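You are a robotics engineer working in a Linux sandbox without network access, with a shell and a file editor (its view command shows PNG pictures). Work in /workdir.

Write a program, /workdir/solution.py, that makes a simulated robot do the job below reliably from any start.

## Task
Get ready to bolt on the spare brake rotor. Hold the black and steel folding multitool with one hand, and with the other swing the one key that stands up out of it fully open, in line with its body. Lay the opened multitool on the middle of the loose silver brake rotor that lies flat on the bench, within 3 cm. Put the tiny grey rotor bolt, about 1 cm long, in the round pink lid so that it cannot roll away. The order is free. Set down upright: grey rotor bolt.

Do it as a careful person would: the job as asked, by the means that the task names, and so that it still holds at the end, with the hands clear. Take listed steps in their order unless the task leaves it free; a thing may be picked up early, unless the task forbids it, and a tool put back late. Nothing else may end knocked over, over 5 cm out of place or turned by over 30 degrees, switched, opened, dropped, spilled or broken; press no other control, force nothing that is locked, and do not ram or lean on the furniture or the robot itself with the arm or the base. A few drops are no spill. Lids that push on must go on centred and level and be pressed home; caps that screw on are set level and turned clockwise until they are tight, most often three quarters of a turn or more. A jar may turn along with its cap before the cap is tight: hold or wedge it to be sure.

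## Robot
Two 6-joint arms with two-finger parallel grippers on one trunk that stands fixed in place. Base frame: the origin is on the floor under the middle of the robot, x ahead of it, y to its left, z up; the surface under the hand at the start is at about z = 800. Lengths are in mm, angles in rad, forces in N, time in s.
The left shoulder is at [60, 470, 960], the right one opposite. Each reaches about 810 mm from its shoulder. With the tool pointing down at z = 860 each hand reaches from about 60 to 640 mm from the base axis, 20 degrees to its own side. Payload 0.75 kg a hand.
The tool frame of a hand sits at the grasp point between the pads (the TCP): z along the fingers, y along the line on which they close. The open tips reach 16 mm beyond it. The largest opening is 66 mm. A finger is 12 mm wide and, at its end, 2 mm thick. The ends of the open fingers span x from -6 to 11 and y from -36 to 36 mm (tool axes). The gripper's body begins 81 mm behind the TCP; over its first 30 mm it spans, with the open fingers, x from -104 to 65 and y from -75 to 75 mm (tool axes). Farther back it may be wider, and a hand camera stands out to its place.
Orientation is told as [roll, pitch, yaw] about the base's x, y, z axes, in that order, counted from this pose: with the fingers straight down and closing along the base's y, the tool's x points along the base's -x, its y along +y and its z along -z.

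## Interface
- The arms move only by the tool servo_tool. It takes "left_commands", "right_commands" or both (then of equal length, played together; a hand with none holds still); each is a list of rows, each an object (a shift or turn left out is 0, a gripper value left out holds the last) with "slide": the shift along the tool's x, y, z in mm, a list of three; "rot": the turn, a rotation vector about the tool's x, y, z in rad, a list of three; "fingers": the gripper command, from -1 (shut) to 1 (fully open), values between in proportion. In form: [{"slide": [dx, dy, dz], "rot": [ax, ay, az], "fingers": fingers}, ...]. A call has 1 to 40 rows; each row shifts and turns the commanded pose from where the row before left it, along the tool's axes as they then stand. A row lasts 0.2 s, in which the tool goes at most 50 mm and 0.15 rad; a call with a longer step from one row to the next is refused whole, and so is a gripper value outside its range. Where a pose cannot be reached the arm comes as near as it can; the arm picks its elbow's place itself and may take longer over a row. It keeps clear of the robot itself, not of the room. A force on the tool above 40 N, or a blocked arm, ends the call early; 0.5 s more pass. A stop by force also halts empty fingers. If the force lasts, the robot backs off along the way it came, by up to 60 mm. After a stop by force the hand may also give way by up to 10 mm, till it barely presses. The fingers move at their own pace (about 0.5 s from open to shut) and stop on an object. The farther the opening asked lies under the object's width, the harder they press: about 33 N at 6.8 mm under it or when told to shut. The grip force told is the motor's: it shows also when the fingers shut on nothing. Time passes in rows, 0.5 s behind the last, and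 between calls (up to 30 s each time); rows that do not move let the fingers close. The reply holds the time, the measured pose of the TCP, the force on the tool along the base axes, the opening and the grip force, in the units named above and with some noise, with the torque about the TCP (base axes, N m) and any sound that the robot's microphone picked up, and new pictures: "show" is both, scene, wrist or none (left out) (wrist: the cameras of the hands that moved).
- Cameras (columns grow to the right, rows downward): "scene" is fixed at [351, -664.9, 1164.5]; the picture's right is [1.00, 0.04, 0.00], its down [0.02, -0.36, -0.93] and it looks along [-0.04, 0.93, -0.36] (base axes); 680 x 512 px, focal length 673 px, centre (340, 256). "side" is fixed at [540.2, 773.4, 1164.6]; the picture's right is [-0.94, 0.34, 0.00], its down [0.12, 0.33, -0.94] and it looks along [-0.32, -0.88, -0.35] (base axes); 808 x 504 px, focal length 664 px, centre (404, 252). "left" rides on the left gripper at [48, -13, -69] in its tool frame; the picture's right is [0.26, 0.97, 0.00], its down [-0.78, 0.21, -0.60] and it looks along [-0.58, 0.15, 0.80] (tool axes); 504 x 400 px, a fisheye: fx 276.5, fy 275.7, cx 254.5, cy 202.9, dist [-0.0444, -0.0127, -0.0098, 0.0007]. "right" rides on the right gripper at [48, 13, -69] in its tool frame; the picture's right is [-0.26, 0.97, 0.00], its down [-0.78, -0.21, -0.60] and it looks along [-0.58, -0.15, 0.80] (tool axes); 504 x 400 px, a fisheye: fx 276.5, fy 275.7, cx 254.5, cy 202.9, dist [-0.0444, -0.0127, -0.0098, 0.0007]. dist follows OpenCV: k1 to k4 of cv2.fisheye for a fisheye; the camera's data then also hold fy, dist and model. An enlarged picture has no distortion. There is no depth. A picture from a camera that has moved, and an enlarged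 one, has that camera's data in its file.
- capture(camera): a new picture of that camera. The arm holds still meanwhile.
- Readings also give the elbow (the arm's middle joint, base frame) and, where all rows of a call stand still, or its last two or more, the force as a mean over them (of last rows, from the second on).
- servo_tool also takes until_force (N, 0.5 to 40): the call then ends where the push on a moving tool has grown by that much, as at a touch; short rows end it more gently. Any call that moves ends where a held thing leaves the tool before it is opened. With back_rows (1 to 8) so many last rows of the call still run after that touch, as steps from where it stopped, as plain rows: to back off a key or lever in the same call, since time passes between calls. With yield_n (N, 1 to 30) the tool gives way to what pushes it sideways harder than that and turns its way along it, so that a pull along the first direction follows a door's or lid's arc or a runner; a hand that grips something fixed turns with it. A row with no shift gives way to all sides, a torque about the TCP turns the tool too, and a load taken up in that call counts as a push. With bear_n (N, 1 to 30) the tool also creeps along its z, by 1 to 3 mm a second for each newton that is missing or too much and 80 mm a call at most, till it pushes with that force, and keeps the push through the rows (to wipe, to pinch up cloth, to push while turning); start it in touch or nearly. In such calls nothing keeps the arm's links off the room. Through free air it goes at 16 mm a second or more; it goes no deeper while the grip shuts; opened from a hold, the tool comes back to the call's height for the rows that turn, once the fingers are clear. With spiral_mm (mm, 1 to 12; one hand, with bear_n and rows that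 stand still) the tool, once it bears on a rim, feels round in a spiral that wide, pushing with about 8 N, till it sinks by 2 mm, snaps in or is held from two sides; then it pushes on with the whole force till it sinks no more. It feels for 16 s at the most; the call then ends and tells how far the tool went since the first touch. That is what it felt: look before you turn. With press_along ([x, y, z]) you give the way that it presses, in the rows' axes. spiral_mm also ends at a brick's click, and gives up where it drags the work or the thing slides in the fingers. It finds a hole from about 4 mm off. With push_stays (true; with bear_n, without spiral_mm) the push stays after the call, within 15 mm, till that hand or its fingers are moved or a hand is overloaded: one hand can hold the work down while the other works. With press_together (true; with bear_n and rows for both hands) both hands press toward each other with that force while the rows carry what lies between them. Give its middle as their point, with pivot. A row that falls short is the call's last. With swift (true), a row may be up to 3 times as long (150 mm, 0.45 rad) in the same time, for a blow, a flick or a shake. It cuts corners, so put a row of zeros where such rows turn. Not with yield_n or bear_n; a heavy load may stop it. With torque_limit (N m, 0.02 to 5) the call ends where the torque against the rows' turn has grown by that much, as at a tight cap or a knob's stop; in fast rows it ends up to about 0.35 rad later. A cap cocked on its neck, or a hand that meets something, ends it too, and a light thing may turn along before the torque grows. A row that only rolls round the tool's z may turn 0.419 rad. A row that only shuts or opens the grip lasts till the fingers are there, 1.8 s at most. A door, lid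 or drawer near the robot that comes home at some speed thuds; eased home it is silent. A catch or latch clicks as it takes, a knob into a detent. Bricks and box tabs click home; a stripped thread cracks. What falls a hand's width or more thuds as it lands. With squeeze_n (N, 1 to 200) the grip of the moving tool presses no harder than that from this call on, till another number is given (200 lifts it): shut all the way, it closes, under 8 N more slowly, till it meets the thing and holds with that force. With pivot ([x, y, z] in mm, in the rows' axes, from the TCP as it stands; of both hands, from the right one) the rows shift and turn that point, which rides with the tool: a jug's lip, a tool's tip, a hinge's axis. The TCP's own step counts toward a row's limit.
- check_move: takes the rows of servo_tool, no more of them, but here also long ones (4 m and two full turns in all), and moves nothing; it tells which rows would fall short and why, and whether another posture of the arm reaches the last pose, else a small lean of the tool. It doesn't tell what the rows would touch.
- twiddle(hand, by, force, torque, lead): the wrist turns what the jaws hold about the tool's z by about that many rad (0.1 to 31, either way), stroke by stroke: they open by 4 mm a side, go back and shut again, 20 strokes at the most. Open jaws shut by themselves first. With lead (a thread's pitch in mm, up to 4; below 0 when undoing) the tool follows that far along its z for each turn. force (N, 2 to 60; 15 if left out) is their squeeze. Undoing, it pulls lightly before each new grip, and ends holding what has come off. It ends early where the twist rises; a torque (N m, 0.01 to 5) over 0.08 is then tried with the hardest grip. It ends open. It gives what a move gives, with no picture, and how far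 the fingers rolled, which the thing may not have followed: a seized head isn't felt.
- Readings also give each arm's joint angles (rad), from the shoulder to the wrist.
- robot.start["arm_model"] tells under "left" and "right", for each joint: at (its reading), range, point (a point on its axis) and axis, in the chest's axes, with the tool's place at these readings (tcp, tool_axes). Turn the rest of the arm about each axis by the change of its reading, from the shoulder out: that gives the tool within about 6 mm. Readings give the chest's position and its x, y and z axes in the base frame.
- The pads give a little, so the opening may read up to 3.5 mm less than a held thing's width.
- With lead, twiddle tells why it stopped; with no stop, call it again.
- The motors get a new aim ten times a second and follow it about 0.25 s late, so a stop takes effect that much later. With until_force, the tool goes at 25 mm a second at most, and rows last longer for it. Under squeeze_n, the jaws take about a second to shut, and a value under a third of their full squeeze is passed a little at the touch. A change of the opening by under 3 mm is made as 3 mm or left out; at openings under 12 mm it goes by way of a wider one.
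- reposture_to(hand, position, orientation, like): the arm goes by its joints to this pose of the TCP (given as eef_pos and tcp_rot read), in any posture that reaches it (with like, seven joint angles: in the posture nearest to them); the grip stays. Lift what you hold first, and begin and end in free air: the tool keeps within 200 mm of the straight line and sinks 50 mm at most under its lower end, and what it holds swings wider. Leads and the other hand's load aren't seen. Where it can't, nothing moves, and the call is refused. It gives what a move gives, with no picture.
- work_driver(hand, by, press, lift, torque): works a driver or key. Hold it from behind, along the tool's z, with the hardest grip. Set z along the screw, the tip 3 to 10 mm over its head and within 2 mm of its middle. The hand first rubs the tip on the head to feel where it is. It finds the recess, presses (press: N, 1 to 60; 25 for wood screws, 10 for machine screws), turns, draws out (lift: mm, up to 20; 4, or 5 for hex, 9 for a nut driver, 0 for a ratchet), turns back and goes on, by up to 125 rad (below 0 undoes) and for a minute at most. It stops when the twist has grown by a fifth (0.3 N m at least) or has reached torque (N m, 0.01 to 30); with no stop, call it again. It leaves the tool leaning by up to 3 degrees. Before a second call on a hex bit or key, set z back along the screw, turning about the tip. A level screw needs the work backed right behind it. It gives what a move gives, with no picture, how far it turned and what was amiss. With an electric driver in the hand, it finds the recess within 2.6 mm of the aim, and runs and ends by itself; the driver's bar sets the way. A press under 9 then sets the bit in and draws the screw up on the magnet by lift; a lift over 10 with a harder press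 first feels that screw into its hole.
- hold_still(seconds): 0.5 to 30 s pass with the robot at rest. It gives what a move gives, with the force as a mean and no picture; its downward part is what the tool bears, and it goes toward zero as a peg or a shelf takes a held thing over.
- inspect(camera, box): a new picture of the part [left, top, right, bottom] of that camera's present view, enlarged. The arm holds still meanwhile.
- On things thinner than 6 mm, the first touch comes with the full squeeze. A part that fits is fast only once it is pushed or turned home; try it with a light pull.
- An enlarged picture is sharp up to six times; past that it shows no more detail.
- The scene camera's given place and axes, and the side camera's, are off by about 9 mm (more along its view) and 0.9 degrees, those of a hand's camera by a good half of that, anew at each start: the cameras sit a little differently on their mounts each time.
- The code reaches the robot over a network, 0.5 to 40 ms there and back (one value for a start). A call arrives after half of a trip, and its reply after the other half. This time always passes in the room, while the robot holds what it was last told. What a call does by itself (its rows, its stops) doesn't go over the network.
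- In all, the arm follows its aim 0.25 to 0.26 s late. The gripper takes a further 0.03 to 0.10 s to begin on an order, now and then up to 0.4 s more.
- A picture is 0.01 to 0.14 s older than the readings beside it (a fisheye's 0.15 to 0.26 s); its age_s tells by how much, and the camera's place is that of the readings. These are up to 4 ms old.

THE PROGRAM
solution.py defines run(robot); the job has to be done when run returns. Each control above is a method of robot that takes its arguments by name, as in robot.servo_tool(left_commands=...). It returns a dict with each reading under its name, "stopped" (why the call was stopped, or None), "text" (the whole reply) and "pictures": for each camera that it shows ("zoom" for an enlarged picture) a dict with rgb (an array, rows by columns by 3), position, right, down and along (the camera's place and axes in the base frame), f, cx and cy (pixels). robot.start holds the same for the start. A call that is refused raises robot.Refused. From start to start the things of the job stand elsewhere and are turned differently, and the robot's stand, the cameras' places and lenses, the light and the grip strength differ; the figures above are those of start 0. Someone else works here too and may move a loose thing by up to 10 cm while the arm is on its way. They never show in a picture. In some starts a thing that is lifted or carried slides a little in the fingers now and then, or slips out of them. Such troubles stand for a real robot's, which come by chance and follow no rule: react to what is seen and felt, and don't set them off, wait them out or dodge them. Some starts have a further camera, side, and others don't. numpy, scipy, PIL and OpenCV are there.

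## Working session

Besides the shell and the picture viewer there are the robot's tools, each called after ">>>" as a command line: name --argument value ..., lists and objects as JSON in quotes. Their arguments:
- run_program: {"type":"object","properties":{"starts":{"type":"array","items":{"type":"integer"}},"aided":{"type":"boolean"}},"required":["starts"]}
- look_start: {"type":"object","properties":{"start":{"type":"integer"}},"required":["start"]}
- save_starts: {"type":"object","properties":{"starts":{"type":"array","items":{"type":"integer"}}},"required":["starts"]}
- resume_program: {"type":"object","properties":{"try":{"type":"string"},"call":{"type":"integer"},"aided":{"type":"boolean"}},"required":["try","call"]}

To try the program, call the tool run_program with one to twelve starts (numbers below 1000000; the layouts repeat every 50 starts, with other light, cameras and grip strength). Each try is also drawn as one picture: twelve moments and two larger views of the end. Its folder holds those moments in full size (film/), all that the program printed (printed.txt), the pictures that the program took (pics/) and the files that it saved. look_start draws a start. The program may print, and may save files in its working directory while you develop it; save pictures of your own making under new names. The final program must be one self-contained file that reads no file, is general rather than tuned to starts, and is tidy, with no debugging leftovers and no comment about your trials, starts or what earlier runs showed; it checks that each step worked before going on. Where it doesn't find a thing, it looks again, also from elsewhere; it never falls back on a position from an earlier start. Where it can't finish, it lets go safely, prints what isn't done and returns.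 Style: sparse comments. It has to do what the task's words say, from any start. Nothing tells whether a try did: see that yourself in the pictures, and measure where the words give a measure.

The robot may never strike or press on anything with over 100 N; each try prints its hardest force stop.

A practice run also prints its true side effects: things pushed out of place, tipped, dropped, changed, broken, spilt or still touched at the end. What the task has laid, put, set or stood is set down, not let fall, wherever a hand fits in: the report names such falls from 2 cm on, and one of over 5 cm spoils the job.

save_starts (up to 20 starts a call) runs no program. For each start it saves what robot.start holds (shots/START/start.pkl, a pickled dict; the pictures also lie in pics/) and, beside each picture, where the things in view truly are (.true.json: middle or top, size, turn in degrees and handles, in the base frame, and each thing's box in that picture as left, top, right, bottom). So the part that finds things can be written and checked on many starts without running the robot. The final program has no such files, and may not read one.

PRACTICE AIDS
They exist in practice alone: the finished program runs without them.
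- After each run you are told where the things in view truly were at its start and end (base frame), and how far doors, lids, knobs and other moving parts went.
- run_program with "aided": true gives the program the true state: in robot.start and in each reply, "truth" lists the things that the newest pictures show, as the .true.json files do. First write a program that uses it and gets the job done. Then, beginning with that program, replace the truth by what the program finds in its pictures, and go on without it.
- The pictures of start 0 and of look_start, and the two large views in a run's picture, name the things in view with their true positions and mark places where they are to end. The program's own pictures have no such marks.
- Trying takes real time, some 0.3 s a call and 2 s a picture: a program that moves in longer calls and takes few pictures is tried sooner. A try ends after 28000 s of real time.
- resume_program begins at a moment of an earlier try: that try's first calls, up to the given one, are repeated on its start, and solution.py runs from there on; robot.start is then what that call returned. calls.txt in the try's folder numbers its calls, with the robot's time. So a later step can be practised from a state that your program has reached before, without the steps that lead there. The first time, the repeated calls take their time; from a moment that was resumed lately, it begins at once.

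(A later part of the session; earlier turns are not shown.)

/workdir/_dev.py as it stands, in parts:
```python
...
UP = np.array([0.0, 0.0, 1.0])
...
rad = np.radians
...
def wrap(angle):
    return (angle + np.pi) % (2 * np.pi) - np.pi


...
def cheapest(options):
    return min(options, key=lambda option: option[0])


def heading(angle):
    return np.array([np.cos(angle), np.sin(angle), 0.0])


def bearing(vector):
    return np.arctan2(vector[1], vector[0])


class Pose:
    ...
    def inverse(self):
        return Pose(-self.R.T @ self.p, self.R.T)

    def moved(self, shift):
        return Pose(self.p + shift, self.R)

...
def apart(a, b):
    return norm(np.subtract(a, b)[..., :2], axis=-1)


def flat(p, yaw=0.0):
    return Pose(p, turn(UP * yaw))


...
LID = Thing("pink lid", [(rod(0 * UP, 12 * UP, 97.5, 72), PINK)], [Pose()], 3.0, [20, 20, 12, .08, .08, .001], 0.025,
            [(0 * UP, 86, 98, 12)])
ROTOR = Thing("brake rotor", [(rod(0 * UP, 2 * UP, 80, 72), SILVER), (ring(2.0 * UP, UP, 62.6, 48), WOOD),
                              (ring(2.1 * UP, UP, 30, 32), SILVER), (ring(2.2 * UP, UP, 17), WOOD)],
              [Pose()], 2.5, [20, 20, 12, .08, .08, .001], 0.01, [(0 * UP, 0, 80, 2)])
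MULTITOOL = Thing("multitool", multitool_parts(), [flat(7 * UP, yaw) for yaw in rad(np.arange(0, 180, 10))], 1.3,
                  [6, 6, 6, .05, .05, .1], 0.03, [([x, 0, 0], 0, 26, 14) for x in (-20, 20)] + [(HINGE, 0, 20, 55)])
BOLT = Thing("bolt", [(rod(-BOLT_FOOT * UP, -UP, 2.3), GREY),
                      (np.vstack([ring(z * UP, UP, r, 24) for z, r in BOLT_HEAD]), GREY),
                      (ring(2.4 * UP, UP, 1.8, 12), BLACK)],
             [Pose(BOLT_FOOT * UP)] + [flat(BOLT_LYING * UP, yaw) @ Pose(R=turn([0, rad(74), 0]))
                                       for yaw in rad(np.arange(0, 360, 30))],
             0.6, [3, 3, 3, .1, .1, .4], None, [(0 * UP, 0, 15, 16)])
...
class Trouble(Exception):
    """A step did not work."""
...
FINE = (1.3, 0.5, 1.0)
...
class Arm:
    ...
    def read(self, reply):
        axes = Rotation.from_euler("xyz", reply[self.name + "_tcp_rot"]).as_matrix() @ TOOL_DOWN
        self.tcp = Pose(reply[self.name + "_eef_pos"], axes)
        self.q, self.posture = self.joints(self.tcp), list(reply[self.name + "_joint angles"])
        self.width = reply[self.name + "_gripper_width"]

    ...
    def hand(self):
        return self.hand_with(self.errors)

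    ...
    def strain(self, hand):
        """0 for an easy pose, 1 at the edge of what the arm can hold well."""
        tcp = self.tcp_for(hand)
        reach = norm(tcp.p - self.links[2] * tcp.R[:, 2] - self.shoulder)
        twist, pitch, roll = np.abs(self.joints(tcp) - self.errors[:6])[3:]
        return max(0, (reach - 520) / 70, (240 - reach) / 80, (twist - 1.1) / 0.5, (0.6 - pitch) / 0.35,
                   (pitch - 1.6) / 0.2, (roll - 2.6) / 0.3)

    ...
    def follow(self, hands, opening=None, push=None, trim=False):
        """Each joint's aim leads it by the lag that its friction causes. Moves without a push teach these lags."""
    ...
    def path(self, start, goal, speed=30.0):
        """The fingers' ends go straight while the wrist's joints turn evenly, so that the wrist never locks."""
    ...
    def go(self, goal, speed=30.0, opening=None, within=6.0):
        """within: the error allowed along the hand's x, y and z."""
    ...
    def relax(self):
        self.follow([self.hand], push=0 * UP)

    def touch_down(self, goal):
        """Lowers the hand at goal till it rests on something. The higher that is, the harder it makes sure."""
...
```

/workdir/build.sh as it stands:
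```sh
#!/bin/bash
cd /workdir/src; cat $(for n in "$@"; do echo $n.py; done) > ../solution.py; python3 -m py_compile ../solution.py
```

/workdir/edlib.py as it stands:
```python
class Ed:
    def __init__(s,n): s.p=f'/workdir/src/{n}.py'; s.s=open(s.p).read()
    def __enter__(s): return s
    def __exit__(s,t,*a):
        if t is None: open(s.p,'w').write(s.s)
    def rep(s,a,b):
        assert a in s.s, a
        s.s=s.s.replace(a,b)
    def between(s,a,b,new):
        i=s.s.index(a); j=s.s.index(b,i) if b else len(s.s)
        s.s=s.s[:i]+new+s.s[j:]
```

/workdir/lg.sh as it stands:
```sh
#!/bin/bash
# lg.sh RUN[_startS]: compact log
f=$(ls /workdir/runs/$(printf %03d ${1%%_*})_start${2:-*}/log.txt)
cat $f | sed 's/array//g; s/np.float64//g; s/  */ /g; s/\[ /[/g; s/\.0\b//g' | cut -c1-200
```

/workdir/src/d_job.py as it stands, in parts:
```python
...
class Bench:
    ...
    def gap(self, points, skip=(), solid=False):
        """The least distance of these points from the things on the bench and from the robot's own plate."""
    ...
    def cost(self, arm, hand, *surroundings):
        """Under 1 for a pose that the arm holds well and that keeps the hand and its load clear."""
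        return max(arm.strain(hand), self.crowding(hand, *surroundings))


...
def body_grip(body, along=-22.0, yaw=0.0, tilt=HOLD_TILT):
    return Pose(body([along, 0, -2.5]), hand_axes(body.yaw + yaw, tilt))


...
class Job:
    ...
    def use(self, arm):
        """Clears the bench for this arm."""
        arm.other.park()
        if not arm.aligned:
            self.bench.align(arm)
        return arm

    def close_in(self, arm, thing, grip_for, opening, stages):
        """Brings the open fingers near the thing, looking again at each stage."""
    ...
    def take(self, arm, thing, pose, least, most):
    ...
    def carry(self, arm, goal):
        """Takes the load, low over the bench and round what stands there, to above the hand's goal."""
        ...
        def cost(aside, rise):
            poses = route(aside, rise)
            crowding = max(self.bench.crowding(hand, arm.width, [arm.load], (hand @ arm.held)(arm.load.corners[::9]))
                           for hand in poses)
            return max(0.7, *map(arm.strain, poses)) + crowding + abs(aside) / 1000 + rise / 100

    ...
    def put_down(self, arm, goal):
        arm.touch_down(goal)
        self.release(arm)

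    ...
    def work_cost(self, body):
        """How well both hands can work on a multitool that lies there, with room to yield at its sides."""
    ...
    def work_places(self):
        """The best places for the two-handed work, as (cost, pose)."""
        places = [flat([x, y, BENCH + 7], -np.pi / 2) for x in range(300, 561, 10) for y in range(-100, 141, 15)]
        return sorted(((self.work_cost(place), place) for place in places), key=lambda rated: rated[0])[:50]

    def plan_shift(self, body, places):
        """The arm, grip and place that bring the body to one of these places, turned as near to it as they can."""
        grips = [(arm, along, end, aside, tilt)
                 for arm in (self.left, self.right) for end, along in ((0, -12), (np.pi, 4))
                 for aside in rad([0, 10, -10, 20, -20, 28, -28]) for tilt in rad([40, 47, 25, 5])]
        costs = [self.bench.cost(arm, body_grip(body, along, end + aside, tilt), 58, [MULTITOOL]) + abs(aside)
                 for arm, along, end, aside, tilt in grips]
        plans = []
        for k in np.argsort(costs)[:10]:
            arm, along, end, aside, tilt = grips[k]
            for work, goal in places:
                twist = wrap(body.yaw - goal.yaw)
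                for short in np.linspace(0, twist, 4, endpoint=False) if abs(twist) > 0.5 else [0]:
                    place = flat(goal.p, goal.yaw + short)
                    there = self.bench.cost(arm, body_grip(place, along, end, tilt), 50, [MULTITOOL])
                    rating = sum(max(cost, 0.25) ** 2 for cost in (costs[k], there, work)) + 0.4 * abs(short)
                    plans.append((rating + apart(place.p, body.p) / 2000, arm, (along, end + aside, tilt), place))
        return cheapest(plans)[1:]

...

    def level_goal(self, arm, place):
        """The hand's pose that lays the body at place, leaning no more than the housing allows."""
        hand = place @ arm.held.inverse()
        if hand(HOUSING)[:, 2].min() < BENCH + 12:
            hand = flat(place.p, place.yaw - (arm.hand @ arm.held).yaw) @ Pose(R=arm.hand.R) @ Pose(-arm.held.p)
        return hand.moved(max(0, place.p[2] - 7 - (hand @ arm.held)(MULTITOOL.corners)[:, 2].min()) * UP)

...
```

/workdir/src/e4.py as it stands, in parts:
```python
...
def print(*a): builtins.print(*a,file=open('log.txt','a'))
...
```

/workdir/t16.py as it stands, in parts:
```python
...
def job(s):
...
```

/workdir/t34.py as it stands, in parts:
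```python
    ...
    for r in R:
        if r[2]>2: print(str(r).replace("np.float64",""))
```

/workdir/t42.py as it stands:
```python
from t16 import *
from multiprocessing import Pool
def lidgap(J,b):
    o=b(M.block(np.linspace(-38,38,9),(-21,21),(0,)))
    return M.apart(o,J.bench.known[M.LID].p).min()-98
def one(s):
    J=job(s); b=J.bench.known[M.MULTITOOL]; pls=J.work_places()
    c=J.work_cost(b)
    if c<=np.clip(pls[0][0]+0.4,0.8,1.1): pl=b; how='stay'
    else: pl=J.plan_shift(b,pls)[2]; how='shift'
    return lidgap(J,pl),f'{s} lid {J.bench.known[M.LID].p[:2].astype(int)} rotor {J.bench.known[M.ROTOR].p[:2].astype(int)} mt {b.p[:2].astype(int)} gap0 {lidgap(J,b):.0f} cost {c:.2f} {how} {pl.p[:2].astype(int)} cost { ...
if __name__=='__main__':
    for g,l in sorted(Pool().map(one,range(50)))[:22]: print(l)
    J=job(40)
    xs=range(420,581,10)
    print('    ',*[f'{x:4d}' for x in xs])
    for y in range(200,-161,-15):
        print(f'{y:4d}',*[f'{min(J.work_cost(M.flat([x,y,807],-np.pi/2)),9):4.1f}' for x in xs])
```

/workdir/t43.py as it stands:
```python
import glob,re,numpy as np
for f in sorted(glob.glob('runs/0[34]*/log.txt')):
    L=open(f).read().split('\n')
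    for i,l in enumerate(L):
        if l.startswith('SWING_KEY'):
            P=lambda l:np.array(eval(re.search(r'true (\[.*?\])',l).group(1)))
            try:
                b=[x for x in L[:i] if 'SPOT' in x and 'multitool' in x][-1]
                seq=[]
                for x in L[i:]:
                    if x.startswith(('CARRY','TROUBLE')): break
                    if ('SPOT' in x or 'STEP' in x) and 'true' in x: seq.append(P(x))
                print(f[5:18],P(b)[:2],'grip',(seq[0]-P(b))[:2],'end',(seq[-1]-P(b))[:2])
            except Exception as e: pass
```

```bash
cd /workdir && cat > e.py <<'E'
from edlib import Ed
with Ed('c_arm') as e:
    e.rep('''"""0 for an easy pose, 1 at the edge of what the arm can hold well."""''','''"""0 for an easy pose, 1 at the edge of what the arm holds well. Nearly straight, it reads false forces."""''')
    e.rep("""        return max(0, (reach - 520) / 70, (240 - reach) / 80, (twist - 1.1) / 0.5, (0.6 - pitch) / 0.35,
                   (pitch - 1.6) / 0.2, (roll - 2.6) / 0.3)""","""        return max(0, (reach - 520) / 70, (reach - 570) / 20, (240 - reach) / 80, (twist - 1.1) / 0.5,
                   (0.6 - pitch) / 0.35, (pitch - 1.6) / 0.2, (roll - 2.6) / 0.3)""")
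s=open('src/d_job.py').read()
a=s.index("    def plan_shift(self"); b=s.index("    def level_goal(self")
s=s[:a]+'''    def body_grips(self, body, opening, rise=0.0):
        """Ways to bring a hand's fingers to the body, or so far over it, as (cost, arm, grip), the easiest first."""
        grips = [(self.bench.cost(arm, body_grip(body, along, end + aside, tilt).moved(rise * UP), opening, [MULTITOOL])
                  + abs(aside), arm, (along, end + aside, tilt))
                 for arm in (self.left, self.right) for end, along in ((0, -12), (np.pi, 4))
                 for aside in rad([0, 10, -10, 20, -20, 28, -28]) for tilt in rad([40, 47, 25, 5])]
        return sorted(grips, key=lambda grip: grip[0])

    def plan_shift(self, body, grips, places):
        """The arm, grip and place that bring the body to one of these places, turned as near to it as they can."""
        plans = []
        for here, arm, (along, yaw, tilt) in grips[:10]:
            end = np.pi * round(yaw / np.pi)
            for work, goal in places:
                twist = wrap(body.yaw - goal.yaw)
                for short in np.linspace(0, twist, 4, endpoint=False) if abs(twist) > 0.5 else [0]:
                    place = flat(goal.p, goal.yaw + short)
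                    there = self.bench.cost(arm, body_grip(place, along, end, tilt), 50, [MULTITOOL])
                    rating = sum(max(cost, 0.25) ** 2 for cost in (here, there, work)) + 0.4 * abs(short)
                    plans.append((rating + apart(place.p, body.p) / 2000, arm, (along, yaw, tilt), place))
        return cheapest(plans)[1:]

    def take_body(self, arm, *grip):
        body = self.close_in(arm, MULTITOOL, lambda pose: body_grip(pose, *grip), 58, (110, 45, 15))
        arm.go(body_grip(body, *grip), 8, within=FINE)
        self.take(arm, MULTITOOL, body, 34, 50)

    def drag(self, body):
        """Makes room for a finger: slides the body off the lid's wall, with the fingers' ends pressed on its top."""
        def on_top(pose):
            return body_grip(pose, *grip).moved(9 * UP)

        _, arm, grip = self.body_grips(body, 26, 9)[0]
        body, lid = self.close_in(self.use(arm), MULTITOOL, on_top, 26, (110, 45)), self.bench.known[LID].p
        way = heading(bearing(body.p - lid)) * np.sign(apart(body.p, lid) - LID.radius)
        arm.touch_down(on_top(body))
        arm.follow(arm.path(arm.hand, arm.hand.moved(18 * way), 4), push=5 * way - 8 * UP)
        arm.relax()

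    def shift(self, body, places):
        """Moves the multitool to where both hands reach it."""
        grips = self.body_grips(body, 58)
        if grips[0][0] > 0.8 and self.bench.gap(body(MULTITOOL.corners), [MULTITOOL, ROTOR, BOLT]) < 16:
            return self.drag(body)
        if grips[0][0] > 2:
            raise Trouble("the multitool is out of reach")
        arm, grip, place = self.plan_shift(body, grips, places)
        self.take_body(self.use(arm), *grip)
        self.carry(arm, place @ arm.held.inverse())
        self.put_down(arm, self.level_goal(arm, place))

'''+s[b:]
open('src/d_job.py','w').write(s)
E
python3 e.py && ./build.sh a_geom b_view c_arm d_job z_spy && awk 'length>120' src/[a-d]_*.py; cat > t45.py <<'E'
from t16 import *
from t42 import lidgap
from multiprocessing import Pool
def one(s):
    J=job(s); b=J.bench.known[M.MULTITOOL]; pls=J.work_places()
    c=J.work_cost(b); G=J.body_grips(b,58); arm,grip,pl=J.plan_shift(b,G,pls); h=M.body_grip(b,*grip)
    how='shift'
    if c<=np.clip(pls[0][0]+0.4,0.8,1.1): pl=b; how='stay'
    return lidgap(J,pl),how,G[0][0],arm.strain(h),J.work_cost(pl),f'{s} lid {J.bench.known[M.LID].p[:2].astype(int)} mt {b.p[:2].astype(int)} cost {c:.2f} {how} {arm.name} {np.round(grip,2)} {pl.p[:2].astype(int)} cost {J.work_cost(pl):.2f} best {pls[0][0]:.2f} gap {lidgap(J,pl):.0f}'
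if __name__=='__main__':
    r=Pool().map(one,range(50))
    for g in sorted(r,key=lambda g:-g[4])[:14]: print(g[-1])
    print('stay',sum(g[1]=='stay' for g in r))
    print('best grip',sorted([(round(g[2],2),s) for s,g in enumerate(r)])[-5:]); print('strain',sorted([(round(g[3],2),s) for s,g in enumerate(r)])[-5:])
E
python3 t45.py | sed 's/np.float64//g'
```

```text
5 lid [395 -47] mt [565  18] cost 1.72 shift left [-12.     0.35   0.82] [530  20] cost 0.90 best 0.74 gap 20
40 lid [405 -30] mt [572  18] cost 2.02 shift left [-12.     0.49   0.7 ] [320 140] cost 0.74 best 0.74 gap 49
45 lid [ 348 -107] mt [522  18] cost 0.72 stay left [-12.     0.17   0.82] [522  18] cost 0.72 best 0.18 gap 78
34 lid [401 -53] mt [ 576 -134] cost 5.34 shift right [4.   2.97 0.7 ] [330 125] cost 0.70 best 0.70 gap 51
28 lid [385 -17] mt [538 152] cost 5.61 shift left [-12.     0.     0.82] [530   5] cost 0.70 best 0.65 gap 26
22 lid [ 344 -189] mt [522 -26] cost 0.68 stay right [4.   2.97 0.82] [522 -26] cost 0.68 best 0.10 gap 103
15 lid [390 -94] mt [ 570 -142] cost 5.37 shift right [4.   3.14 0.82] [530 -10] cost 0.65 best 0.58 gap 30
2 lid [318 -65] mt [470 -66] cost 0.64 stay right [4.   3.14 0.7 ] [470 -66] cost 0.64 best 0.16 gap 33
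14 lid [416 -80] mt [591 -39] cost 3.10 shift right [4.   2.65 0.82] [340 125] cost 0.62 best 0.62 gap 78
29 lid [378 -46] mt [563 -10] cost 1.15 shift left [-12.     0.35   0.82] [520   5] cost 0.60 best 0.60 gap 24
21 lid [ 391 -100] mt [569   2] cost 1.42 shift left [-12.     0.35   0.82] [510   5] cost 0.59 best 0.58 gap 21
44 lid [ 318 -156] mt [487 -59] cost 0.57 stay right [4.   3.14 0.7 ] [487 -59] cost 0.57 best 0.10 gap 61
12 lid [ 322 -107] mt [514   9] cost 0.55 stay left [-12.     0.     0.82] [514   9] cost 0.55 best 0.15 gap 90
23 lid [320 -53] mt [475 -40] cost 0.44 stay right [4.   3.14 0.7 ] [475 -40] cost 0.44 best 0.18 gap 36
stay 9
best grip [((0.62), 5), ((0.71), 40), ((0.73), 29), ((0.8), 21), ((0.81), 14)]
strain [((0.3), 12), ((0.32), 14), ((0.45), 21), ((0.45), 40), ((0.48), 29)]
```

```bash
cd /workdir && cat > t48.py <<'E'
import importlib.util,sys
import t16
from t16 import *
spec=importlib.util.spec_from_file_location('old','solution_final.py'); O=importlib.util.module_from_spec(spec); spec.loader.exec_module(O)
t16.M=O
for s in (34,14,40,5,15,21,28,29):
    J=t16.job(s); b=J.bench.known[O.MULTITOOL]; pls=J.work_places(); arm,grip,pl=J.plan_shift(b,pls)
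    print(s,arm.name,np.round(grip,2),pl.p,round(J.work_cost(pl),2))
E
python3 t48.py
```

```text
34 right [4.   2.97 0.7 ] [330. 125. 807.] 0.7
14 right [4.   2.65 0.82] [340. 125. 807.] 0.62
40 left [-12.     0.35   0.82] [530.  20. 807.] 0.83
5 left [-12.     0.35   0.82] [520.  20. 807.] 0.72
15 right [4.   2.97 0.7 ] [510.   5. 807.] 0.51
21 left [-12.     0.35   0.82] [510.   5. 807.] 0.56
28 left [-12.     0.     0.82] [520.   5. 807.] 0.59
29 left [-12.     0.35   0.82] [510.   5. 807.] 0.48
```

>>> run_program --starts '[290,255,284,264,278,279]' --aided true

```text
start 290: the program ran to its end; ended at 560 s after 354 calls; force stops 1, the hardest at 40 N; side effects: none; picture: runs/047_start290/film.png
truly, at the start (base frame, mm): folding multitool middle [572.0, 18.0, 807.0], turned -90.0 degrees; star key middle [580.0, -8.0, 821.0], turned to 70.0 degrees (shut 0.0, open 180.0); slotted brake rotor middle [407.0, 257.0, 801.0], turned 130.0 degrees; spare bolt middle [597.0, -89.0, 805.0], turned 166.0 degrees; pink lid top [405.0, -30.0, 802.0], turned 8.0 degrees; pink tub lid middle [405.0, -30.0, 806.0], turned 8.0 degrees; three millimetre key middle [559.0, -1.0, 807.0], turned to -0.0 degrees (shut 0.0, open 180.0); cross-head key middle [569.0, 0.0, 807.0], turned to -0.0 degrees (shut 0.0, open 180.0); four millimetre key middle [564.0, 33.0, 807.0], turned to -0.0 degrees (shut 0.0, open 180.0); five millimetre key middle [575.0, 31.0, 807.0], turned to -0.0 degrees (shut 0.0, open 180.0); thinnest hex key middle [585.0, 40.0, 807.0], turned to -0.0 degrees (shut 0.0, open 180.0)
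truly, at the end (base frame, mm): folding multitool middle [408.0, 264.0, 809.0], turned -90.0 degrees; star key middle [416.0, 218.0, 809.0], turned to 180.0 degrees (shut 0.0, open 180.0); slotted brake rotor middle [407.0, 257.0, 801.0], turned 130.0 degrees; spare bolt middle [376.0, -1.0, 807.0], turned -26.0 degrees; pink lid top [403.0, -36.0, 802.0], turned 8.0 degrees; four millimetre key middle [400.0, 279.0, 809.0], turned to -0.0 degrees (shut 0.0, open 180.0); five millimetre key middle [411.0, 276.0, 809.0], turned to -0.0 degrees (shut 0.0, open 180.0); thinnest hex key middle [422.0, 285.0, 809.0], turned to -0.0 degrees (shut 0.0, open 180.0); three millimetre key middle [395.0, 245.0, 809.0], turned to -0.0 degrees (shut 0.0, open 180.0); cross-head key middle [406.0, 246.0, 809.0], turned to -0.0 degrees (shut 0.0, open 180.0); pink rag middle [674.0, -424.0, 816.0], its own corners [[675.0, -273.0, 803.0], [653.0, -524.0, 803.0], [656.0, -567.0, 806.0], [787.0, -358.0, 808.0]], 38% lying open; pink tub lid middle [403.0, -36.0, 806.0], turned 8.0 degrees; green star driver middle [430.0, 829.0, 806.0], turned -90.0 degrees
truly, parts that move: star key turns from 0 (shut) to 180 (open) degrees: 70 at the start, 70 to 180 on the way, 180 at the end; three millimetre key turns from 0 (shut) to 180 (open) degrees: -0 at the start, -0 to -0 on the way, -0 at the end; cross-head key turns from 0 (shut) to 180 (open) degrees: -0 at the start, -0 to -0 on the way, -0 at the end; four millimetre key turns from 0 (shut) to 180 (open) degrees: -0 at the start, -0 to -0 on the way, -0 at the end; five millimetre key turns from 0 (shut) to 180 (open) degrees: -0 at the start, -0 to -0 on the way, -0 at the end; thinnest hex key turns from 0 (shut) to 180 (open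) degrees: -0 at the start, -0 to -0 on the way, -0 at the end; pliers handle turns from 0 (shut) to 32 (open) degrees: 0 at the start, 0 to 0 on the way, 0 at the end

start 255: the program ran to its end; ended at 346 s after 227 calls; force stops 0; side effects: none; picture: runs/047_start255/film.png
truly, at the start (base frame, mm): folding multitool middle [565.0, 18.0, 807.0], turned -90.0 degrees; star key middle [573.0, -8.0, 821.0], turned to 70.0 degrees (shut 0.0, open 180.0); slotted brake rotor middle [487.0, 255.0, 801.0], turned 93.0 degrees; spare bolt middle [455.0, -227.0, 805.0], turned -68.0 degrees; pink lid top [395.0, -47.0, 802.0], turned 174.0 degrees; pink tub lid middle [395.0, -47.0, 806.0], turned 174.0 degrees; three millimetre key middle [551.0, -1.0, 807.0], turned to -0.0 degrees (shut 0.0, open 180.0); cross-head key middle [562.0, 0.0, 807.0], turned to -0.0 degrees (shut 0.0, open 180.0); four millimetre key middle [557.0, 33.0, 807.0], turned to -0.0 degrees (shut 0.0, open 180.0); five millimetre key middle [568.0, 30.0, 807.0], turned to -0.0 degrees (shut 0.0, open 180.0); thinnest hex key middle [579.0, 39.0, 807.0], turned to -0.0 degrees (shut 0.0, open 180.0); pink rag middle [674.0, -424.0, 816.0], its own corners [[675.0, -274.0, 803.0], [653.0, -524.0, 803.0], [655.0, -567.0, 806.0], [787.0, -359.0, 808.0]], 38% lying open
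truly, at the end (base frame, mm): folding multitool middle [488.0, 261.0, 809.0], turned -87.0 degrees; star key middle [499.0, 216.0, 809.0], turned to 180.0 degrees (shut 0.0, open 180.0); slotted brake rotor middle [487.0, 255.0, 801.0], turned 93.0 degrees; spare bolt middle [382.0, -63.0, 807.0], turned -49.0 degrees; pink lid top [395.0, -47.0, 802.0], turned 174.0 degrees; four millimetre key middle [479.0, 276.0, 809.0], turned to -0.0 degrees (shut 0.0, open 180.0); five millimetre key middle [490.0, 274.0, 809.0], turned to -0.0 degrees (shut 0.0, open 180.0); thinnest hex key middle [501.0, 283.0, 809.0], turned to -0.0 degrees (shut 0.0, open 180.0); three millimetre key middle [476.0, 241.0, 809.0], turned to -0.0 degrees (shut 0.0, open 180.0); cross-head key middle [486.0, 243.0, 809.0], turned to -0.0 degrees (shut 0.0, open 180.0); pink rag middle [674.0, -424.0, 816.0], its own corners [[675.0, -274.0, 803.0], [653.0, -524.0, 803.0], [655.0, -567.0, 806.0], [787.0, -359.0, 808.0]], 38% lying open; pink tub lid middle [395.0, -47.0, 806.0], turned 174.0 degrees; green star driver middle [430.0, 829.0, 806.0], turned -90.0 degrees
truly, parts that move: star key turns from 0 (shut) to 180 (open) degrees: 70 at the start, 70 to 180 on the way, 180 at the end; three millimetre key turns from 0 (shut) to 180 (open) degrees: -0 at the start, -0 to -0 on the way, -0 at the end; cross-head key turns from 0 (shut) to 180 (open) degrees: -0 at the start, -0 to -0 on the way, -0 at the end; four millimetre key turns from 0 (shut) to 180 (open) degrees: -0 at the start, -0 to -0 on the way, -0 at the end; five millimetre key turns from 0 (shut) to 180 (open) degrees: -0 at the start, -0 to -0 on the way, -0 at the end; thinnest hex key turns from 0 (shut) to 180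 (open) degrees: -0 at the start, -0 to -0 on the way, -0 at the end; pliers handle turns from 0 (shut) to 32 (open) degrees: 0 at the start, 0 to 0 on the way, 0 at the end

start 284: the program ran to its end; ended at 443 s after 275 calls; force stops 0; side effects: none; picture: runs/047_start284/film.png
truly, at the start (base frame, mm): folding multitool middle [576.0, -134.0, 807.0], turned -90.0 degrees; star key middle [584.0, -160.0, 821.0], turned to 70.0 degrees (shut 0.0, open 180.0); slotted brake rotor middle [532.0, 200.0, 801.0], turned 77.0 degrees; spare bolt middle [541.0, -358.0, 805.0], turned 107.0 degrees; pink lid top [401.0, -53.0, 802.0], turned 101.0 degrees; pink tub lid middle [401.0, -53.0, 806.0], turned 101.0 degrees; three millimetre key middle [562.0, -153.0, 807.0], turned to -0.0 degrees (shut 0.0, open 180.0); four millimetre key middle [568.0, -119.0, 807.0], turned to -0.0 degrees (shut 0.0, open 180.0); cross-head key middle [573.0, -152.0, 807.0], turned to -0.0 degrees (shut 0.0, open 180.0); five millimetre key middle [579.0, -122.0, 807.0], turned to -0.0 degrees (shut 0.0, open 180.0); thinnest hex key middle [589.0, -113.0, 807.0], turned to -0.0 degrees (shut 0.0, open 180.0)
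truly, at the end (base frame, mm): folding multitool middle [533.0, 208.0, 809.0], turned -89.0 degrees; star key middle [541.0, 163.0, 809.0], turned to 180.0 degrees (shut 0.0, open 180.0); slotted brake rotor middle [532.0, 200.0, 801.0], turned 77.0 degrees; spare bolt middle [389.0, -68.0, 807.0], turned 145.0 degrees; pink lid top [401.0, -53.0, 802.0], turned 101.0 degrees; four millimetre key middle [524.0, 224.0, 809.0], turned to -0.0 degrees (shut 0.0, open 180.0); five millimetre key middle [535.0, 221.0, 809.0], turned to -0.0 degrees (shut 0.0, open 180.0); thinnest hex key middle [546.0, 230.0, 809.0], turned to -0.0 degrees (shut 0.0, open 180.0); three millimetre key middle [519.0, 189.0, 809.0], turned to -0.0 degrees (shut 0.0, open 180.0); cross-head key middle [530.0, 191.0, 809.0], turned to -0.0 degrees (shut 0.0, open 180.0); green star driver middle [430.0, 779.0, 806.0], turned -90.0 degrees; pink tub lid middle [401.0, -53.0, 806.0], turned 101.0 degrees
truly, parts that move: star key turns from 0 (shut) to 180 (open) degrees: 70 at the start, 70 to 180 on the way, 180 at the end; three millimetre key turns from 0 (shut) to 180 (open) degrees: -0 at the start, -0 to -0 on the way, -0 at the end; four millimetre key turns from 0 (shut) to 180 (open) degrees: -0 at the start, -0 to -0 on the way, -0 at the end; cross-head key turns from 0 (shut) to 180 (open) degrees: -0 at the start, -0 to -0 on the way, -0 at the end; five millimetre key turns from 0 (shut) to 180 (open) degrees: -0 at the start, -0 to -0 on the way, -0 at the end; thinnest hex key turns from 0 (shut) to 180 (open) degrees: -0 at the start, -0 to -0 on the way, -0 at the end; pliers handle turns from 0 (shut) to 32 (open) degrees: 0 at the start, 0 to 0 on the way, 0 at the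 end

start 264: the program ran to its end; ended at 430 s after 270 calls; force stops 1, the hardest at 40 N; side effects: none; picture: runs/047_start264/film.png
truly, at the start (base frame, mm): folding multitool middle [591.0, -39.0, 807.0], turned -90.0 degrees; star key middle [599.0, -65.0, 821.0], turned to 70.0 degrees (shut 0.0, open 180.0); slotted brake rotor middle [528.0, 150.0, 801.0], turned 8.0 degrees; spare bolt middle [374.0, -250.0, 805.0], turned 33.0 degrees; pink lid top [416.0, -80.0, 802.0], turned 2.0 degrees; pink tub lid middle [416.0, -80.0, 806.0], turned 2.0 degrees; four millimetre key middle [583.0, -24.0, 807.0], turned to -0.0 degrees (shut 0.0, open 180.0); five millimetre key middle [594.0, -27.0, 807.0], turned to -0.0 degrees (shut 0.0, open 180.0); three millimetre key middle [577.0, -58.0, 807.0], turned to -0.0 degrees (shut 0.0, open 180.0); thinnest hex key middle [604.0, -18.0, 807.0], turned to -0.0 degrees (shut 0.0, open 180.0); cross-head key middle [588.0, -57.0, 807.0], turned to -0.0 degrees (shut 0.0, open 180.0)
truly, at the end (base frame, mm): folding multitool middle [531.0, 158.0, 809.0], turned -85.0 degrees; star key middle [543.0, 113.0, 809.0], turned to 180.0 degrees (shut 0.0, open 180.0); slotted brake rotor middle [528.0, 150.0, 801.0], turned 8.0 degrees; spare bolt middle [403.0, -95.0, 807.0], turned 45.0 degrees; pink lid top [417.0, -79.0, 802.0], turned 2.0 degrees; four millimetre key middle [522.0, 172.0, 809.0], turned to -0.0 degrees (shut 0.0, open 180.0); five millimetre key middle [533.0, 170.0, 809.0], turned to -0.0 degrees (shut 0.0, open 180.0); thinnest hex key middle [543.0, 180.0, 809.0], turned to -0.0 degrees (shut 0.0, open 180.0); three millimetre key middle [519.0, 137.0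, 809.0], turned to -0.0 degrees (shut 0.0, open 180.0); green star driver middle [430.0, 779.0, 806.0], turned -90.0 degrees; cross-head key middle [530.0, 140.0, 809.0], turned to -0.0 degrees (shut 0.0, open 180.0); pink tub lid middle [417.0, -79.0, 806.0], turned 2.0 degrees; pink rag middle [674.0, -474.0, 816.0], its own corners [[675.0, -324.0, 803.0], [653.0, -574.0, 803.0], [655.0, -617.0, 806.0], [787.0, -409.0, 808.0]], 38% lying open
truly, parts that move: star key turns from 0 (shut) to 180 (open) degrees: 70 at the start, 70 to 180 on the way, 180 at the end; four millimetre key turns from 0 (shut) to 180 (open) degrees: -0 at the start, -0 to -0 on the way, -0 at the end; five millimetre key turns from 0 (shut) to 180 (open) degrees: -0 at the start, -0 to -0 on the way, -0 at the end; three millimetre key turns from 0 (shut) to 180 (open) degrees: -0 at the start, -0 to -0 on the way, -0 at the end; thinnest hex key turns from 0 (shut) to 180 (open) degrees: -0 at the start, -0 to -0 on the way, -0 at the end; cross-head key turns from 0 (shut) to 180 (open) degrees: -0 at the start, -0 to -0 on the way, -0 at the end; pliers handle turns from 0 (shut) to 32 (open) degrees: 0 at the start, 0 to 0 on the way, 0 at the end

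start 278: the program ran to its end; ended at 437 s after 298 calls; force stops 0; side effects: none; picture: runs/047_start278/film.png
truly, at the start (base frame, mm): folding multitool middle [538.0, 152.0, 807.0], turned -90.0 degrees; star key middle [546.0, 126.0, 821.0], turned to 70.0 degrees (shut 0.0, open 180.0); slotted brake rotor middle [369.0, 257.0, 801.0], turned 18.0 degrees; spare bolt middle [554.0, -152.0, 805.0], turned -177.0 degrees; pink lid top [385.0, -17.0, 802.0], turned -98.0 degrees; pink tub lid middle [385.0, -17.0, 806.0], turned -98.0 degrees; three millimetre key middle [525.0, 133.0, 807.0], turned to -0.0 degrees (shut 0.0, open 180.0); four millimetre key middle [530.0, 167.0, 807.0], turned to -0.0 degrees (shut 0.0, open 180.0); cross-head key middle [535.0, 134.0, 807.0], turned to -0.0 degrees (shut 0.0, open 180.0); five millimetre key middle [541.0, 165.0, 807.0], turned to -0.0 degrees (shut 0.0, open 180.0); thinnest hex key middle [551.0, 174.0, 807.0], turned to -0.0 degrees (shut 0.0, open 180.0)
truly, at the end (base frame, mm): folding multitool middle [371.0, 265.0, 809.0], turned -94.0 degrees; star key middle [376.0, 218.0, 809.0], turned to 180.0 degrees (shut 0.0, open 180.0); slotted brake rotor middle [369.0, 257.0, 801.0], turned 18.0 degrees; spare bolt middle [369.0, -38.0, 807.0], turned 2.0 degrees; pink lid top [380.0, -22.0, 802.0], turned -98.0 degrees; four millimetre key middle [364.0, 281.0, 809.0], turned to -0.0 degrees (shut 0.0, open 180.0); five millimetre key middle [375.0, 277.0, 809.0], turned to -0.0 degrees (shut 0.0, open 180.0); thinnest hex key middle [386.0, 285.0, 809.0], turned to -0.0 degrees (shut 0.0, open 180.0); three millimetre key middle [356.0, 246.0, 809.0], turned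 to -0.0 degrees (shut 0.0, open 180.0); cross-head key middle [367.0, 247.0, 809.0], turned to -0.0 degrees (shut 0.0, open 180.0); grey shop towel middle [429.0, -750.0, 806.0], its own corners [[288.0, -599.0, 805.0], [302.0, -896.0, 803.0], [557.0, -900.0, 807.0], [568.0, -603.0, 803.0]], 89% lying open; pink rag middle [674.0, -374.0, 816.0], its own corners [[675.0, -223.0, 803.0], [653.0, -474.0, 803.0], [656.0, -517.0, 806.0], [787.0, -308.0, 808.0]], 38% lying open; pink tub lid middle [380.0, -22.0, 806.0], turned -98.0 degrees
truly, parts that move: star key turns from 0 (shut) to 180 (open) degrees: 70 at the start, 70 to 180 on the way, 180 at the end; three millimetre key turns from 0 (shut) to 180 (open) degrees: -0 at the start, -0 to -0 on the way, -0 at the end; four millimetre key turns from 0 (shut) to 180 (open) degrees: -0 at the start, -0 to -0 on the way, -0 at the end; cross-head key turns from 0 (shut) to 180 (open) degrees: -0 at the start, -0 to -0 on the way, -0 at the end; five millimetre key turns from 0 (shut) to 180 (open) degrees: -0 at the start, -0 to -0 on the way, -0 at the end; thinnest hex key turns from 0 (shut) to 180 (open) degrees: -0 at the start, -0 to -0 on the way, -0 at the end; pliers handle turns from 0 (shut) to 32 (open) degrees: 0 at the start, 0 to 0 on the way, 0 at the end

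start 279: the program ran to its end; ended at 372 s after 243 calls; force stops 0; side effects: none; picture: runs/047_start279/film.png
truly, at the start (base frame, mm): folding multitool middle [563.0, -10.0, 807.0], turned -90.0 degrees; star key middle [571.0, -36.0, 821.0], turned to 70.0 degrees (shut 0.0, open 180.0); slotted brake rotor middle [401.0, 286.0, 801.0], turned -25.0 degrees; spare bolt middle [433.0, -269.0, 805.0], turned -91.0 degrees; pink lid top [378.0, -46.0, 802.0], turned 148.0 degrees; pink tub lid middle [378.0, -46.0, 806.0], turned 148.0 degrees; four millimetre key middle [555.0, 5.0, 807.0], turned to -0.0 degrees (shut 0.0, open 180.0); five millimetre key middle [566.0, 2.0, 807.0], turned to -0.0 degrees (shut 0.0, open 180.0); three millimetre key middle [549.0, -29.0, 807.0], turned to -0.0 degrees (shut 0.0, open 180.0); thinnest hex key middle [577.0, 11.0, 807.0], turned to -0.0 degrees (shut 0.0, open 180.0); cross-head key middle [560.0, -28.0, 807.0], turned to -0.0 degrees (shut 0.0, open 180.0)
truly, at the end (base frame, mm): folding multitool middle [403.0, 294.0, 809.0], turned -88.0 degrees; star key middle [413.0, 249.0, 809.0], turned to 180.0 degrees (shut 0.0, open 180.0); slotted brake rotor middle [401.0, 286.0, 801.0], turned -25.0 degrees; spare bolt middle [366.0, -63.0, 807.0], turned -62.0 degrees; pink lid top [378.0, -46.0, 802.0], turned 148.0 degrees; four millimetre key middle [394.0, 309.0, 809.0], turned to -0.0 degrees (shut 0.0, open 180.0); five millimetre key middle [405.0, 307.0, 809.0], turned to -0.0 degrees (shut 0.0, open 180.0); thinnest hex key middle [416.0, 316.0, 809.0], turned to -0.0 degrees (shut 0.0, open 180.0); three millimetre key middle [390.0, 275.0, 809.0], turned to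 -0.0 degrees (shut 0.0, open 180.0); cross-head key middle [401.0, 277.0, 809.0], turned to -0.0 degrees (shut 0.0, open 180.0); pink tub lid middle [378.0, -46.0, 806.0], turned 148.0 degrees; pink rag middle [674.0, -424.0, 816.0], its own corners [[675.0, -274.0, 803.0], [653.0, -524.0, 803.0], [655.0, -567.0, 806.0], [787.0, -359.0, 808.0]], 38% lying open; green star driver middle [430.0, 829.0, 806.0], turned -90.0 degrees
truly, parts that move: star key turns from 0 (shut) to 180 (open) degrees: 70 at the start, 68.5 to 180 on the way, 180 at the end; four millimetre key turns from 0 (shut) to 180 (open) degrees: -0 at the start, -0 to -0 on the way, -0 at the end; five millimetre key turns from 0 (shut) to 180 (open) degrees: -0 at the start, -0 to -0 on the way, -0 at the end; three millimetre key turns from 0 (shut) to 180 (open) degrees: -0 at the start, -0 to -0 on the way, -0 at the end; thinnest hex key turns from 0 (shut) to 180 (open) degrees: -0 at the start, -0 to -0 on the way, -0 at the end; cross-head key turns from 0 (shut) to 180 (open) degrees: -0 at the start, -0 to -0 on the way, -0 at the end; pliers handle turns from 0 (shut) to 32 (open) degrees: 0 at the start, 0 to 0 on the way, 0 at the end
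```

```bash
cd /workdir && for s in 290 255 284 264 278 279; do echo "== $s"; ./lg.sh 47 $s | grep -e TROUBLE -e '^MOVED pink' -e '^MOVED slot' -e '^DRAG' -e 'plan_shift' -e '^TAKE' -e '^STROKE' | sed 's/(the readings.*//; s/(//g; s/)//g' | cut -c1-150; done; python3 t43.py | tail -8
```

```text
== 290
TROUBLE the bolt is no longer where it was w 65.9 26
TAKE #68 t104 right bolt [688.6 -82.2 804.3] 
MOVED pink tub lid [405, -30, 806] [402, -35, 806] 0
TAKE #135 t202 left bolt [399.3 -48.9 806.3] 
 -> plan_shift ['left', [-12, 0.49, 0.7], [330., 140., 807.], -90]
TAKE #180 t275 left multitool [577.7 10.6 807. ] 
TAKE #217 t338 left multitool [331.8 139.6 807. ] 
STROKE #228 t358 [330.8 136.7 807. ] key_cross 1.24 2.27 0.21
TROUBLE the right arm stopped in row 5 right hand: the force on the tool passed its limit at 40 N 
TAKE #261 t422 left multitool [329.7 137.5 807. ] 
STROKE #271 t440 [329.1 134.9 807. ] key_cross 1.73 2.27 0.21
STROKE #294 t470 [327.6 133.5 807. ] key_fork 2.18 3.25 0.16
== 255
TAKE #40 t56 right bolt [442.9 -235.7 808.6] 
 -> plan_shift ['left', [-12, 0.35, 0.82], [520., 35., 807.], -90]
TAKE #96 t146 left multitool [558.4 12.8 807. ] 
TAKE #132 t206 left multitool [521.6 29.4 807. ] 
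STROKE #142 t224 [519. 28.5 807. ] key_cross 1.22 2.27 0.21
STROKE #167 t258 [515. 30.9 807. ] key_fork 2.2 3.25 0.16
== 284
TAKE #40 t59 right bolt [551.7 -367.2 808.6] 
 -> plan_shift ['right', [4, 2.79, 0.7], [340., 125., 807.], -90]
TAKE #82 t125 right multitool [590.5 -142.8 807. ] 
TAKE #131 t221 left multitool [338.5 122.1 807. ] 
STROKE #141 t240 [342. 123.1 807. ] key_cross 1.26 2.27 0.21
TROUBLE the multitool is no longer where it was w 38.7 17.9
TAKE #199 t330 left multitool [338.5 122. 807. ] 
STROKE #216 t356 [342.7 122.4 807. ] key_fork 2.3 3.25 0.16
== 264
TAKE #43 t63 right bolt [363.4 -246.5 808.6] 
 -> plan_shift ['right', [4, 2.79, 0.82], [340., 125., 807.], -90]
TAKE #84 t120 right multitool [580.1 -32.3 807. ] 
TAKE #131 t211 left multitool [341.9 126.1 807. ] 
STROKE #141 t230 [342.7 127.2 807. ] key_cross 1.22 2.27 0.21
TROUBLE the right arm stopped in row 3 right hand: the force on the tool passed its limit at 40 N 
TAKE #177 t293 left multitool [342.1 127.2 807. ] 
STROKE #187 t312 [342.4 127.5 807. ] key_cross 1.34 2.27 0.21
STROKE #210 t342 [341.9 127.3 807. ] key_fork 2.25 3.25 0.16
== 278
TROUBLE the bolt is no longer where it was w 65.9 26
TAKE #62 t85 right bolt [584.3 -67.1 804.3] 
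MOVED pink tub lid [385, -17, 806] [380, -22, 806] 0
TAKE #109 t142 right bolt [362.1 -39.2 806.3] 
 -> plan_shift ['left', [-12, 0, 0.82], [530., 5., 807.], -90]
TAKE #169 t238 left multitool [540.7 145.5 807. ] 
TAKE #205 t299 left multitool [531.1 4.4 807. ] 
STROKE #215 t316 [531.1 4.9 807. ] key_cross 1.22 2.27 0.21
STROKE #239 t348 [528.2 4.6 807. ] key_fork 2.29 3.25 0.16
== 279
TAKE #50 t69 right bolt [434.9 -265.5 808.6] 
 -> plan_shift ['left', [-12, 0.35, 0.82], [520., 5., 807.], -90]
TAKE #109 t161 left multitool [560.6 1.7 807. ] 
TROUBLE the left arm stopped in row 7 left hand: the held thing left the tool; the commanded pose is now the measured one w 0 65.7
TAKE #148 t226 left multitool [527.6 -1.2 807. ] 
STROKE #158 t244 [531.7 -7.5 807. ] key_cross 1.2 2.27 0.21
STROKE #183 t279 [530.9 -6.4 807. ] key_fork 2.27 3.25 0.16
047_start264/ [354. 122.] grip [0. 0.] end [1. 1.]
047_start264/ [355. 123.] grip [-1.  0.] end [-1.  0.]
047_start278/ [530.  11.] grip [0. 0.] end [-4. -1.]
047_start279/ [530. -12.] grip [1. 0.] end [0. 2.]
047_start284/ [322. 129.] grip [0. 0.] end [ 1. -1.]
047_start284/ [323. 128.] grip [ 1. -1.] end [5. 2.]
047_start290/ [323. 141.] grip [0. 0.] end [-1.  0.]
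047_start290/ [320. 139.] grip [1. 0.] end [1. 0.]
```

```bash
cd /workdir && for s in 290 264; do echo "== $s"; ./lg.sh 47 $s | grep -v -e search -e ' fit v' | grep -B16 -A3 'TEXT.*40 N' | sed 's/ err \[[^]]*\] \[[^]]*\] lag.*//; s/(//g; s/)//g' | cut -c1-170; done
```

```text
== 290
SWING_KEY #218 t341
 #219 r t347 n27 at [252.8 82.8 887.3] err [3.1 1.1 0.9] F [1 16 0] w 39.9
 #220 r t348 n6 at [279.2 86.1 863.8] err [3. 0.2 -0.7] F [1 13 -1] w 39.9
KEY #220 t348 right
 SPOT right multitool [330.7, 136.4, 807. ], -88, 0 true [323, 141, 807] yaw -87 tilt 0 key 70
 key v90 71 clarity 0.89 body yaw -88 true [323, 141, 807] yaw -87 tilt 0 key 70
 #224 l t351 n5 at [331.5 161.4 804.6] err [0.6 0.1 -0.1] F [5 -5 11] w 38.4
 SPOT right multitool [330.8, 136.7, 807. ], -88, 0 true [323, 142, 807] yaw -87 tilt 0 key 70
 #226 r t355 n10 at [324.1 107.8 852.4] err [4.7 -0.2 0.7] F [1 10 -2] w 39.9
 #227 r t356 n3 at [325.8 107.5 854.8] err [1.7 -0.2 0.4] F [2 3 -3] w 39.9
 #228 r t358 n8 at [349.9 111.9 837.6] err [-1.5 0.8 0.1] F [5 18 -1] w 39.9
STROKE #228 t358 [330.8 136.7 807. ] key_cross 1.24 2.27 0.21
 #229 r t360 n5 at [348. 94.3 833.5] err [3.8 -1.3 1.4] F [4 17 -5] w 41.2
 STEP behind [1.5 0.8 3.8] push [0.2 -5. 0.6] true [323, 142, 807] yaw -87 tilt 0 key 83.2 Fl [3 -6 10]
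 #230 r t361 n5 at [346.8 86.2 834.5] err [4.2 0.4 -0.3] F [4 22 -7] w 41.6
 STEP behind [3. -0.7 2.9] push [0.9 -5.1 1.5] true [322, 141, 807] yaw -88 tilt 0 key 91.4 Fl [1 -8 9]
 TEXT ['stopped in row 5 right hand: the force on the tool passed its limit at 40 N the readings are from after the stop; the commanded pose is now the measured one']
 #231 r t363 n5 at [345.1 81. 835.6] err [3.5 2.7 -2.1] F [-3 -12 0] w 40.3
TROUBLE the right arm stopped in row 5 right hand: the force on the tool passed its limit at 40 N the readings are from after the stop; the commanded pose is now the meas
RECOVER #231 t363
== 264
 #129 l t208 n7 at [343.3 157.6 816.3] err [-1.1 0.9 -0.1] F [-2 0 1] w 58
 SPOT left multitool [341.9, 126.1, 807. ], -90, 0 true [354, 122, 807] yaw -91 tilt 0 key 70
 #131 l t211 n6 at [341.4 147.7 803.9] err [0.1 -0.3 0.7] F [-8 4 0] w 58
TAKE #131 t211 left multitool [341.9 126.1 807. ] 
 #132 l t214 n7 at [342.6 146.8 805. ] err [-1.3 0.8 0.6] F [4 -1 1] w 38.8
SWING_KEY #132 t214
 #133 r t219 n26 at [262.4 70.7 891. ] err [-0.3 0.9 -1. ] F [0 -9 -2] w 40
 #134 r t221 n6 at [290.4 75.2 866.6] err [-0.7 1.8 -0.6] F [-2 -14 -2] w 40
KEY #134 t221 right
 SPOT right multitool [342.3, 125.9, 807. ], -91, 0 true [354, 122, 807] yaw -91 tilt 0 key 70
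 key v54 70 clarity 0.78 body yaw -91 true [354, 122, 807] yaw -91 tilt 0 key 70
 #138 l t224 n5 at [342.7 148.2 804.1] err [1.2 0.6 -0.4] F [-2 -2 11] w 38.8
 SPOT right multitool [342.7, 127.2, 807. ], -91, 0 true [355, 123, 807] yaw -91 tilt 0 key 70
 #140 r t228 n10 at [337.6 99.3 857.2] err [-1.2 0.4 -0.3] F [-2 -7 -1] w 40
 #141 r t230 n8 at [359.4 101.3 835.5] err [0.5 -0.3 0.5] F [-3 -6 -3] w 40
STROKE #141 t230 [342.7 127.2 807. ] key_cross 1.22 2.27 0.21
 TEXT ['stopped in row 3 right hand: the force on the tool passed its limit at 40 N the readings are from after the stop; the commanded pose is now the measured one']
 #142 r t231 n5 at [359.8 93.1 839.8] err [-1.6 7.9 -0.6] F [-7 -28 3] w 40
TROUBLE the right arm stopped in row 3 right hand: the force on the tool passed its limit at 40 N the readings are from after the stop; the commanded pose is now the meas
RECOVER #142 t231
```

```bash
cd /workdir && ./lg.sh 47 284 | grep -B24 -A2 'TROUBLE' | sed 's/ err \[[^]]*\] \[[^]]*\] lag.*//; s/(//g; s/)//g' | cut -c1-190; cat vw.py
```

```text
 #149 r t252 n7 at [339.1 48.7 844.7] err [1.3 -0. -0.8] F [0 -3 -2] w 40
 #150 l t253 n3 at [338.9 144. 803.9] err [-0.4 0.6 -0.1] F [-1 4 3] w 38.7
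 #151 r t255 n7 at [286.5 43.1 888.8] err [2.5 -0.3 -1. ] F [-1 1 -3] w 40
 #152 r t257 n5 at [261. 65.6 889.6] err [0.2 -1.4 0.1] F [0 -5 -2] w 40
 #153 r t259 n6 at [288.8 71.6 866.3] err [-0.5 1.5 -0.7] F [0 4 0] w 40
KEY #153 t259 right
 search v55 multitool r30 0.2s [0.67, 0, 0, 0]
 search v55 multitool r30 0.1s [0.64, 0, 0, 0]
 search v55 multitool r30 0.1s [0.61, 0, 0, 0]
 fit v56 multitool 0.86 by [0.6 1.1 0.1] to [341.6 122. 807.1] yaw -91 tilt 0.2 [0.73, 0.73, 0.73, 0.73, 0.73, 0.73, 0.24, 0.24, 0.26, 0.74, 0.86, 0.74, 0.86, 0.74, 0.86]
 SPOT right multitool [341.6, 122. , 807. ], -91, 0 true [323, 128, 807] yaw -90 tilt 0 key 131.7
 key v57 131 clarity 1.00 body yaw -91 true [323, 128, 807] yaw -90 tilt 0 key 131.7
 #157 l t262 n5 at [339.5 143.6 803.5] err [0.3 0.6 0.4] F [3 -4 14] w 38.7
 #158 r t263 n5 at [263.1 69. 889.8] err [0. 0.7 0.5] F [0 5 0] w 40
 #159 r t266 n9 at [326.2 56.9 888.5] err [0.4 -0.5 1.4] F [1 0 -1] w 17.9
 #160 r t267 n4 at [327.7 57. 881.4] err [1.6 -1.3 3.2] F [-4 -9 -6] w 17.9
 #161 r t268 n3 at [328.4 59.1 888.4] err [-0.8 2.2 -2.8] F [4 8 0] w 17.9
 search v58 multitool r30 0.1s [0.28, 0, 0, 0]
 search v58 multitool r30 0.1s [0.3, 0, 0, 0]
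 search v58 multitool r30 0.1s [0.27, 0, 0, 0]
 fit v59 multitool 0.15 by [-2.6 4.1 0.3] to [352. 121. 803.3] yaw -117 tilt 0.9 [0.11, 0.09, 0.15, 0.09, 0.08, 0.07, 0.1, 0.11, 0.13, 0.15, 0.15, 0.13, 0.15, 0.12, 0.14]
 fit v60 multitool 0.13 by [1.1 7.6 -9.7] to [354.4 124.4 797.3] yaw -119 tilt 1.2 [0.1, 0.09, 0.15, 0.07, 0.09, 0.08, 0.11, 0.11, 0.11, 0.16, 0.16, 0.12, 0.13, 0.12, 0.14]
 fit v61 multitool 0.16 by [-2.1 3.6 -1.8] to [349.8 120.4 809.2] yaw -116 tilt 3.4 [0.1, 0.08, 0.15, 0.09, 0.08, 0.08, 0.11, 0.1, 0.14, 0.16, 0.15, 0.13, 0.16, 0.11, 0.13]
 SPOT right multitool None true [323, 128, 807] yaw -90 tilt 0 key 131.7
TROUBLE the multitool is no longer where it was w 38.7 17.9
RECOVER #165 t268
 #166 r t272 n4 at [328.2 59.1 888.4] err [-0.7 2.1 -2.9] F [2 5 1] w 34.1
from vlib import *
vs=views(glob.glob(f'runs/{int(sys.argv[1]):03d}_start{sys.argv[2]}')[0]); ids=[int(a) for a in sys.argv[3:]]
ims=[show(vs[i]) for i in ids]
S=440
ims=[cv2.resize(i,None,fx=S/max(i.shape[:2]),fy=S/max(i.shape[:2]),interpolation=cv2.INTER_AREA if max(i.shape)>S else cv2.INTER_CUBIC) for i in ims]
mont(ims,'v/a.png',min(4,len(ids)) if len(ids) not in (5,6) else 3,1.0,ids)
```

```bash
cd /workdir && python3 vw.py 47 284 55 56 58 59
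```

```text
(no output)
```

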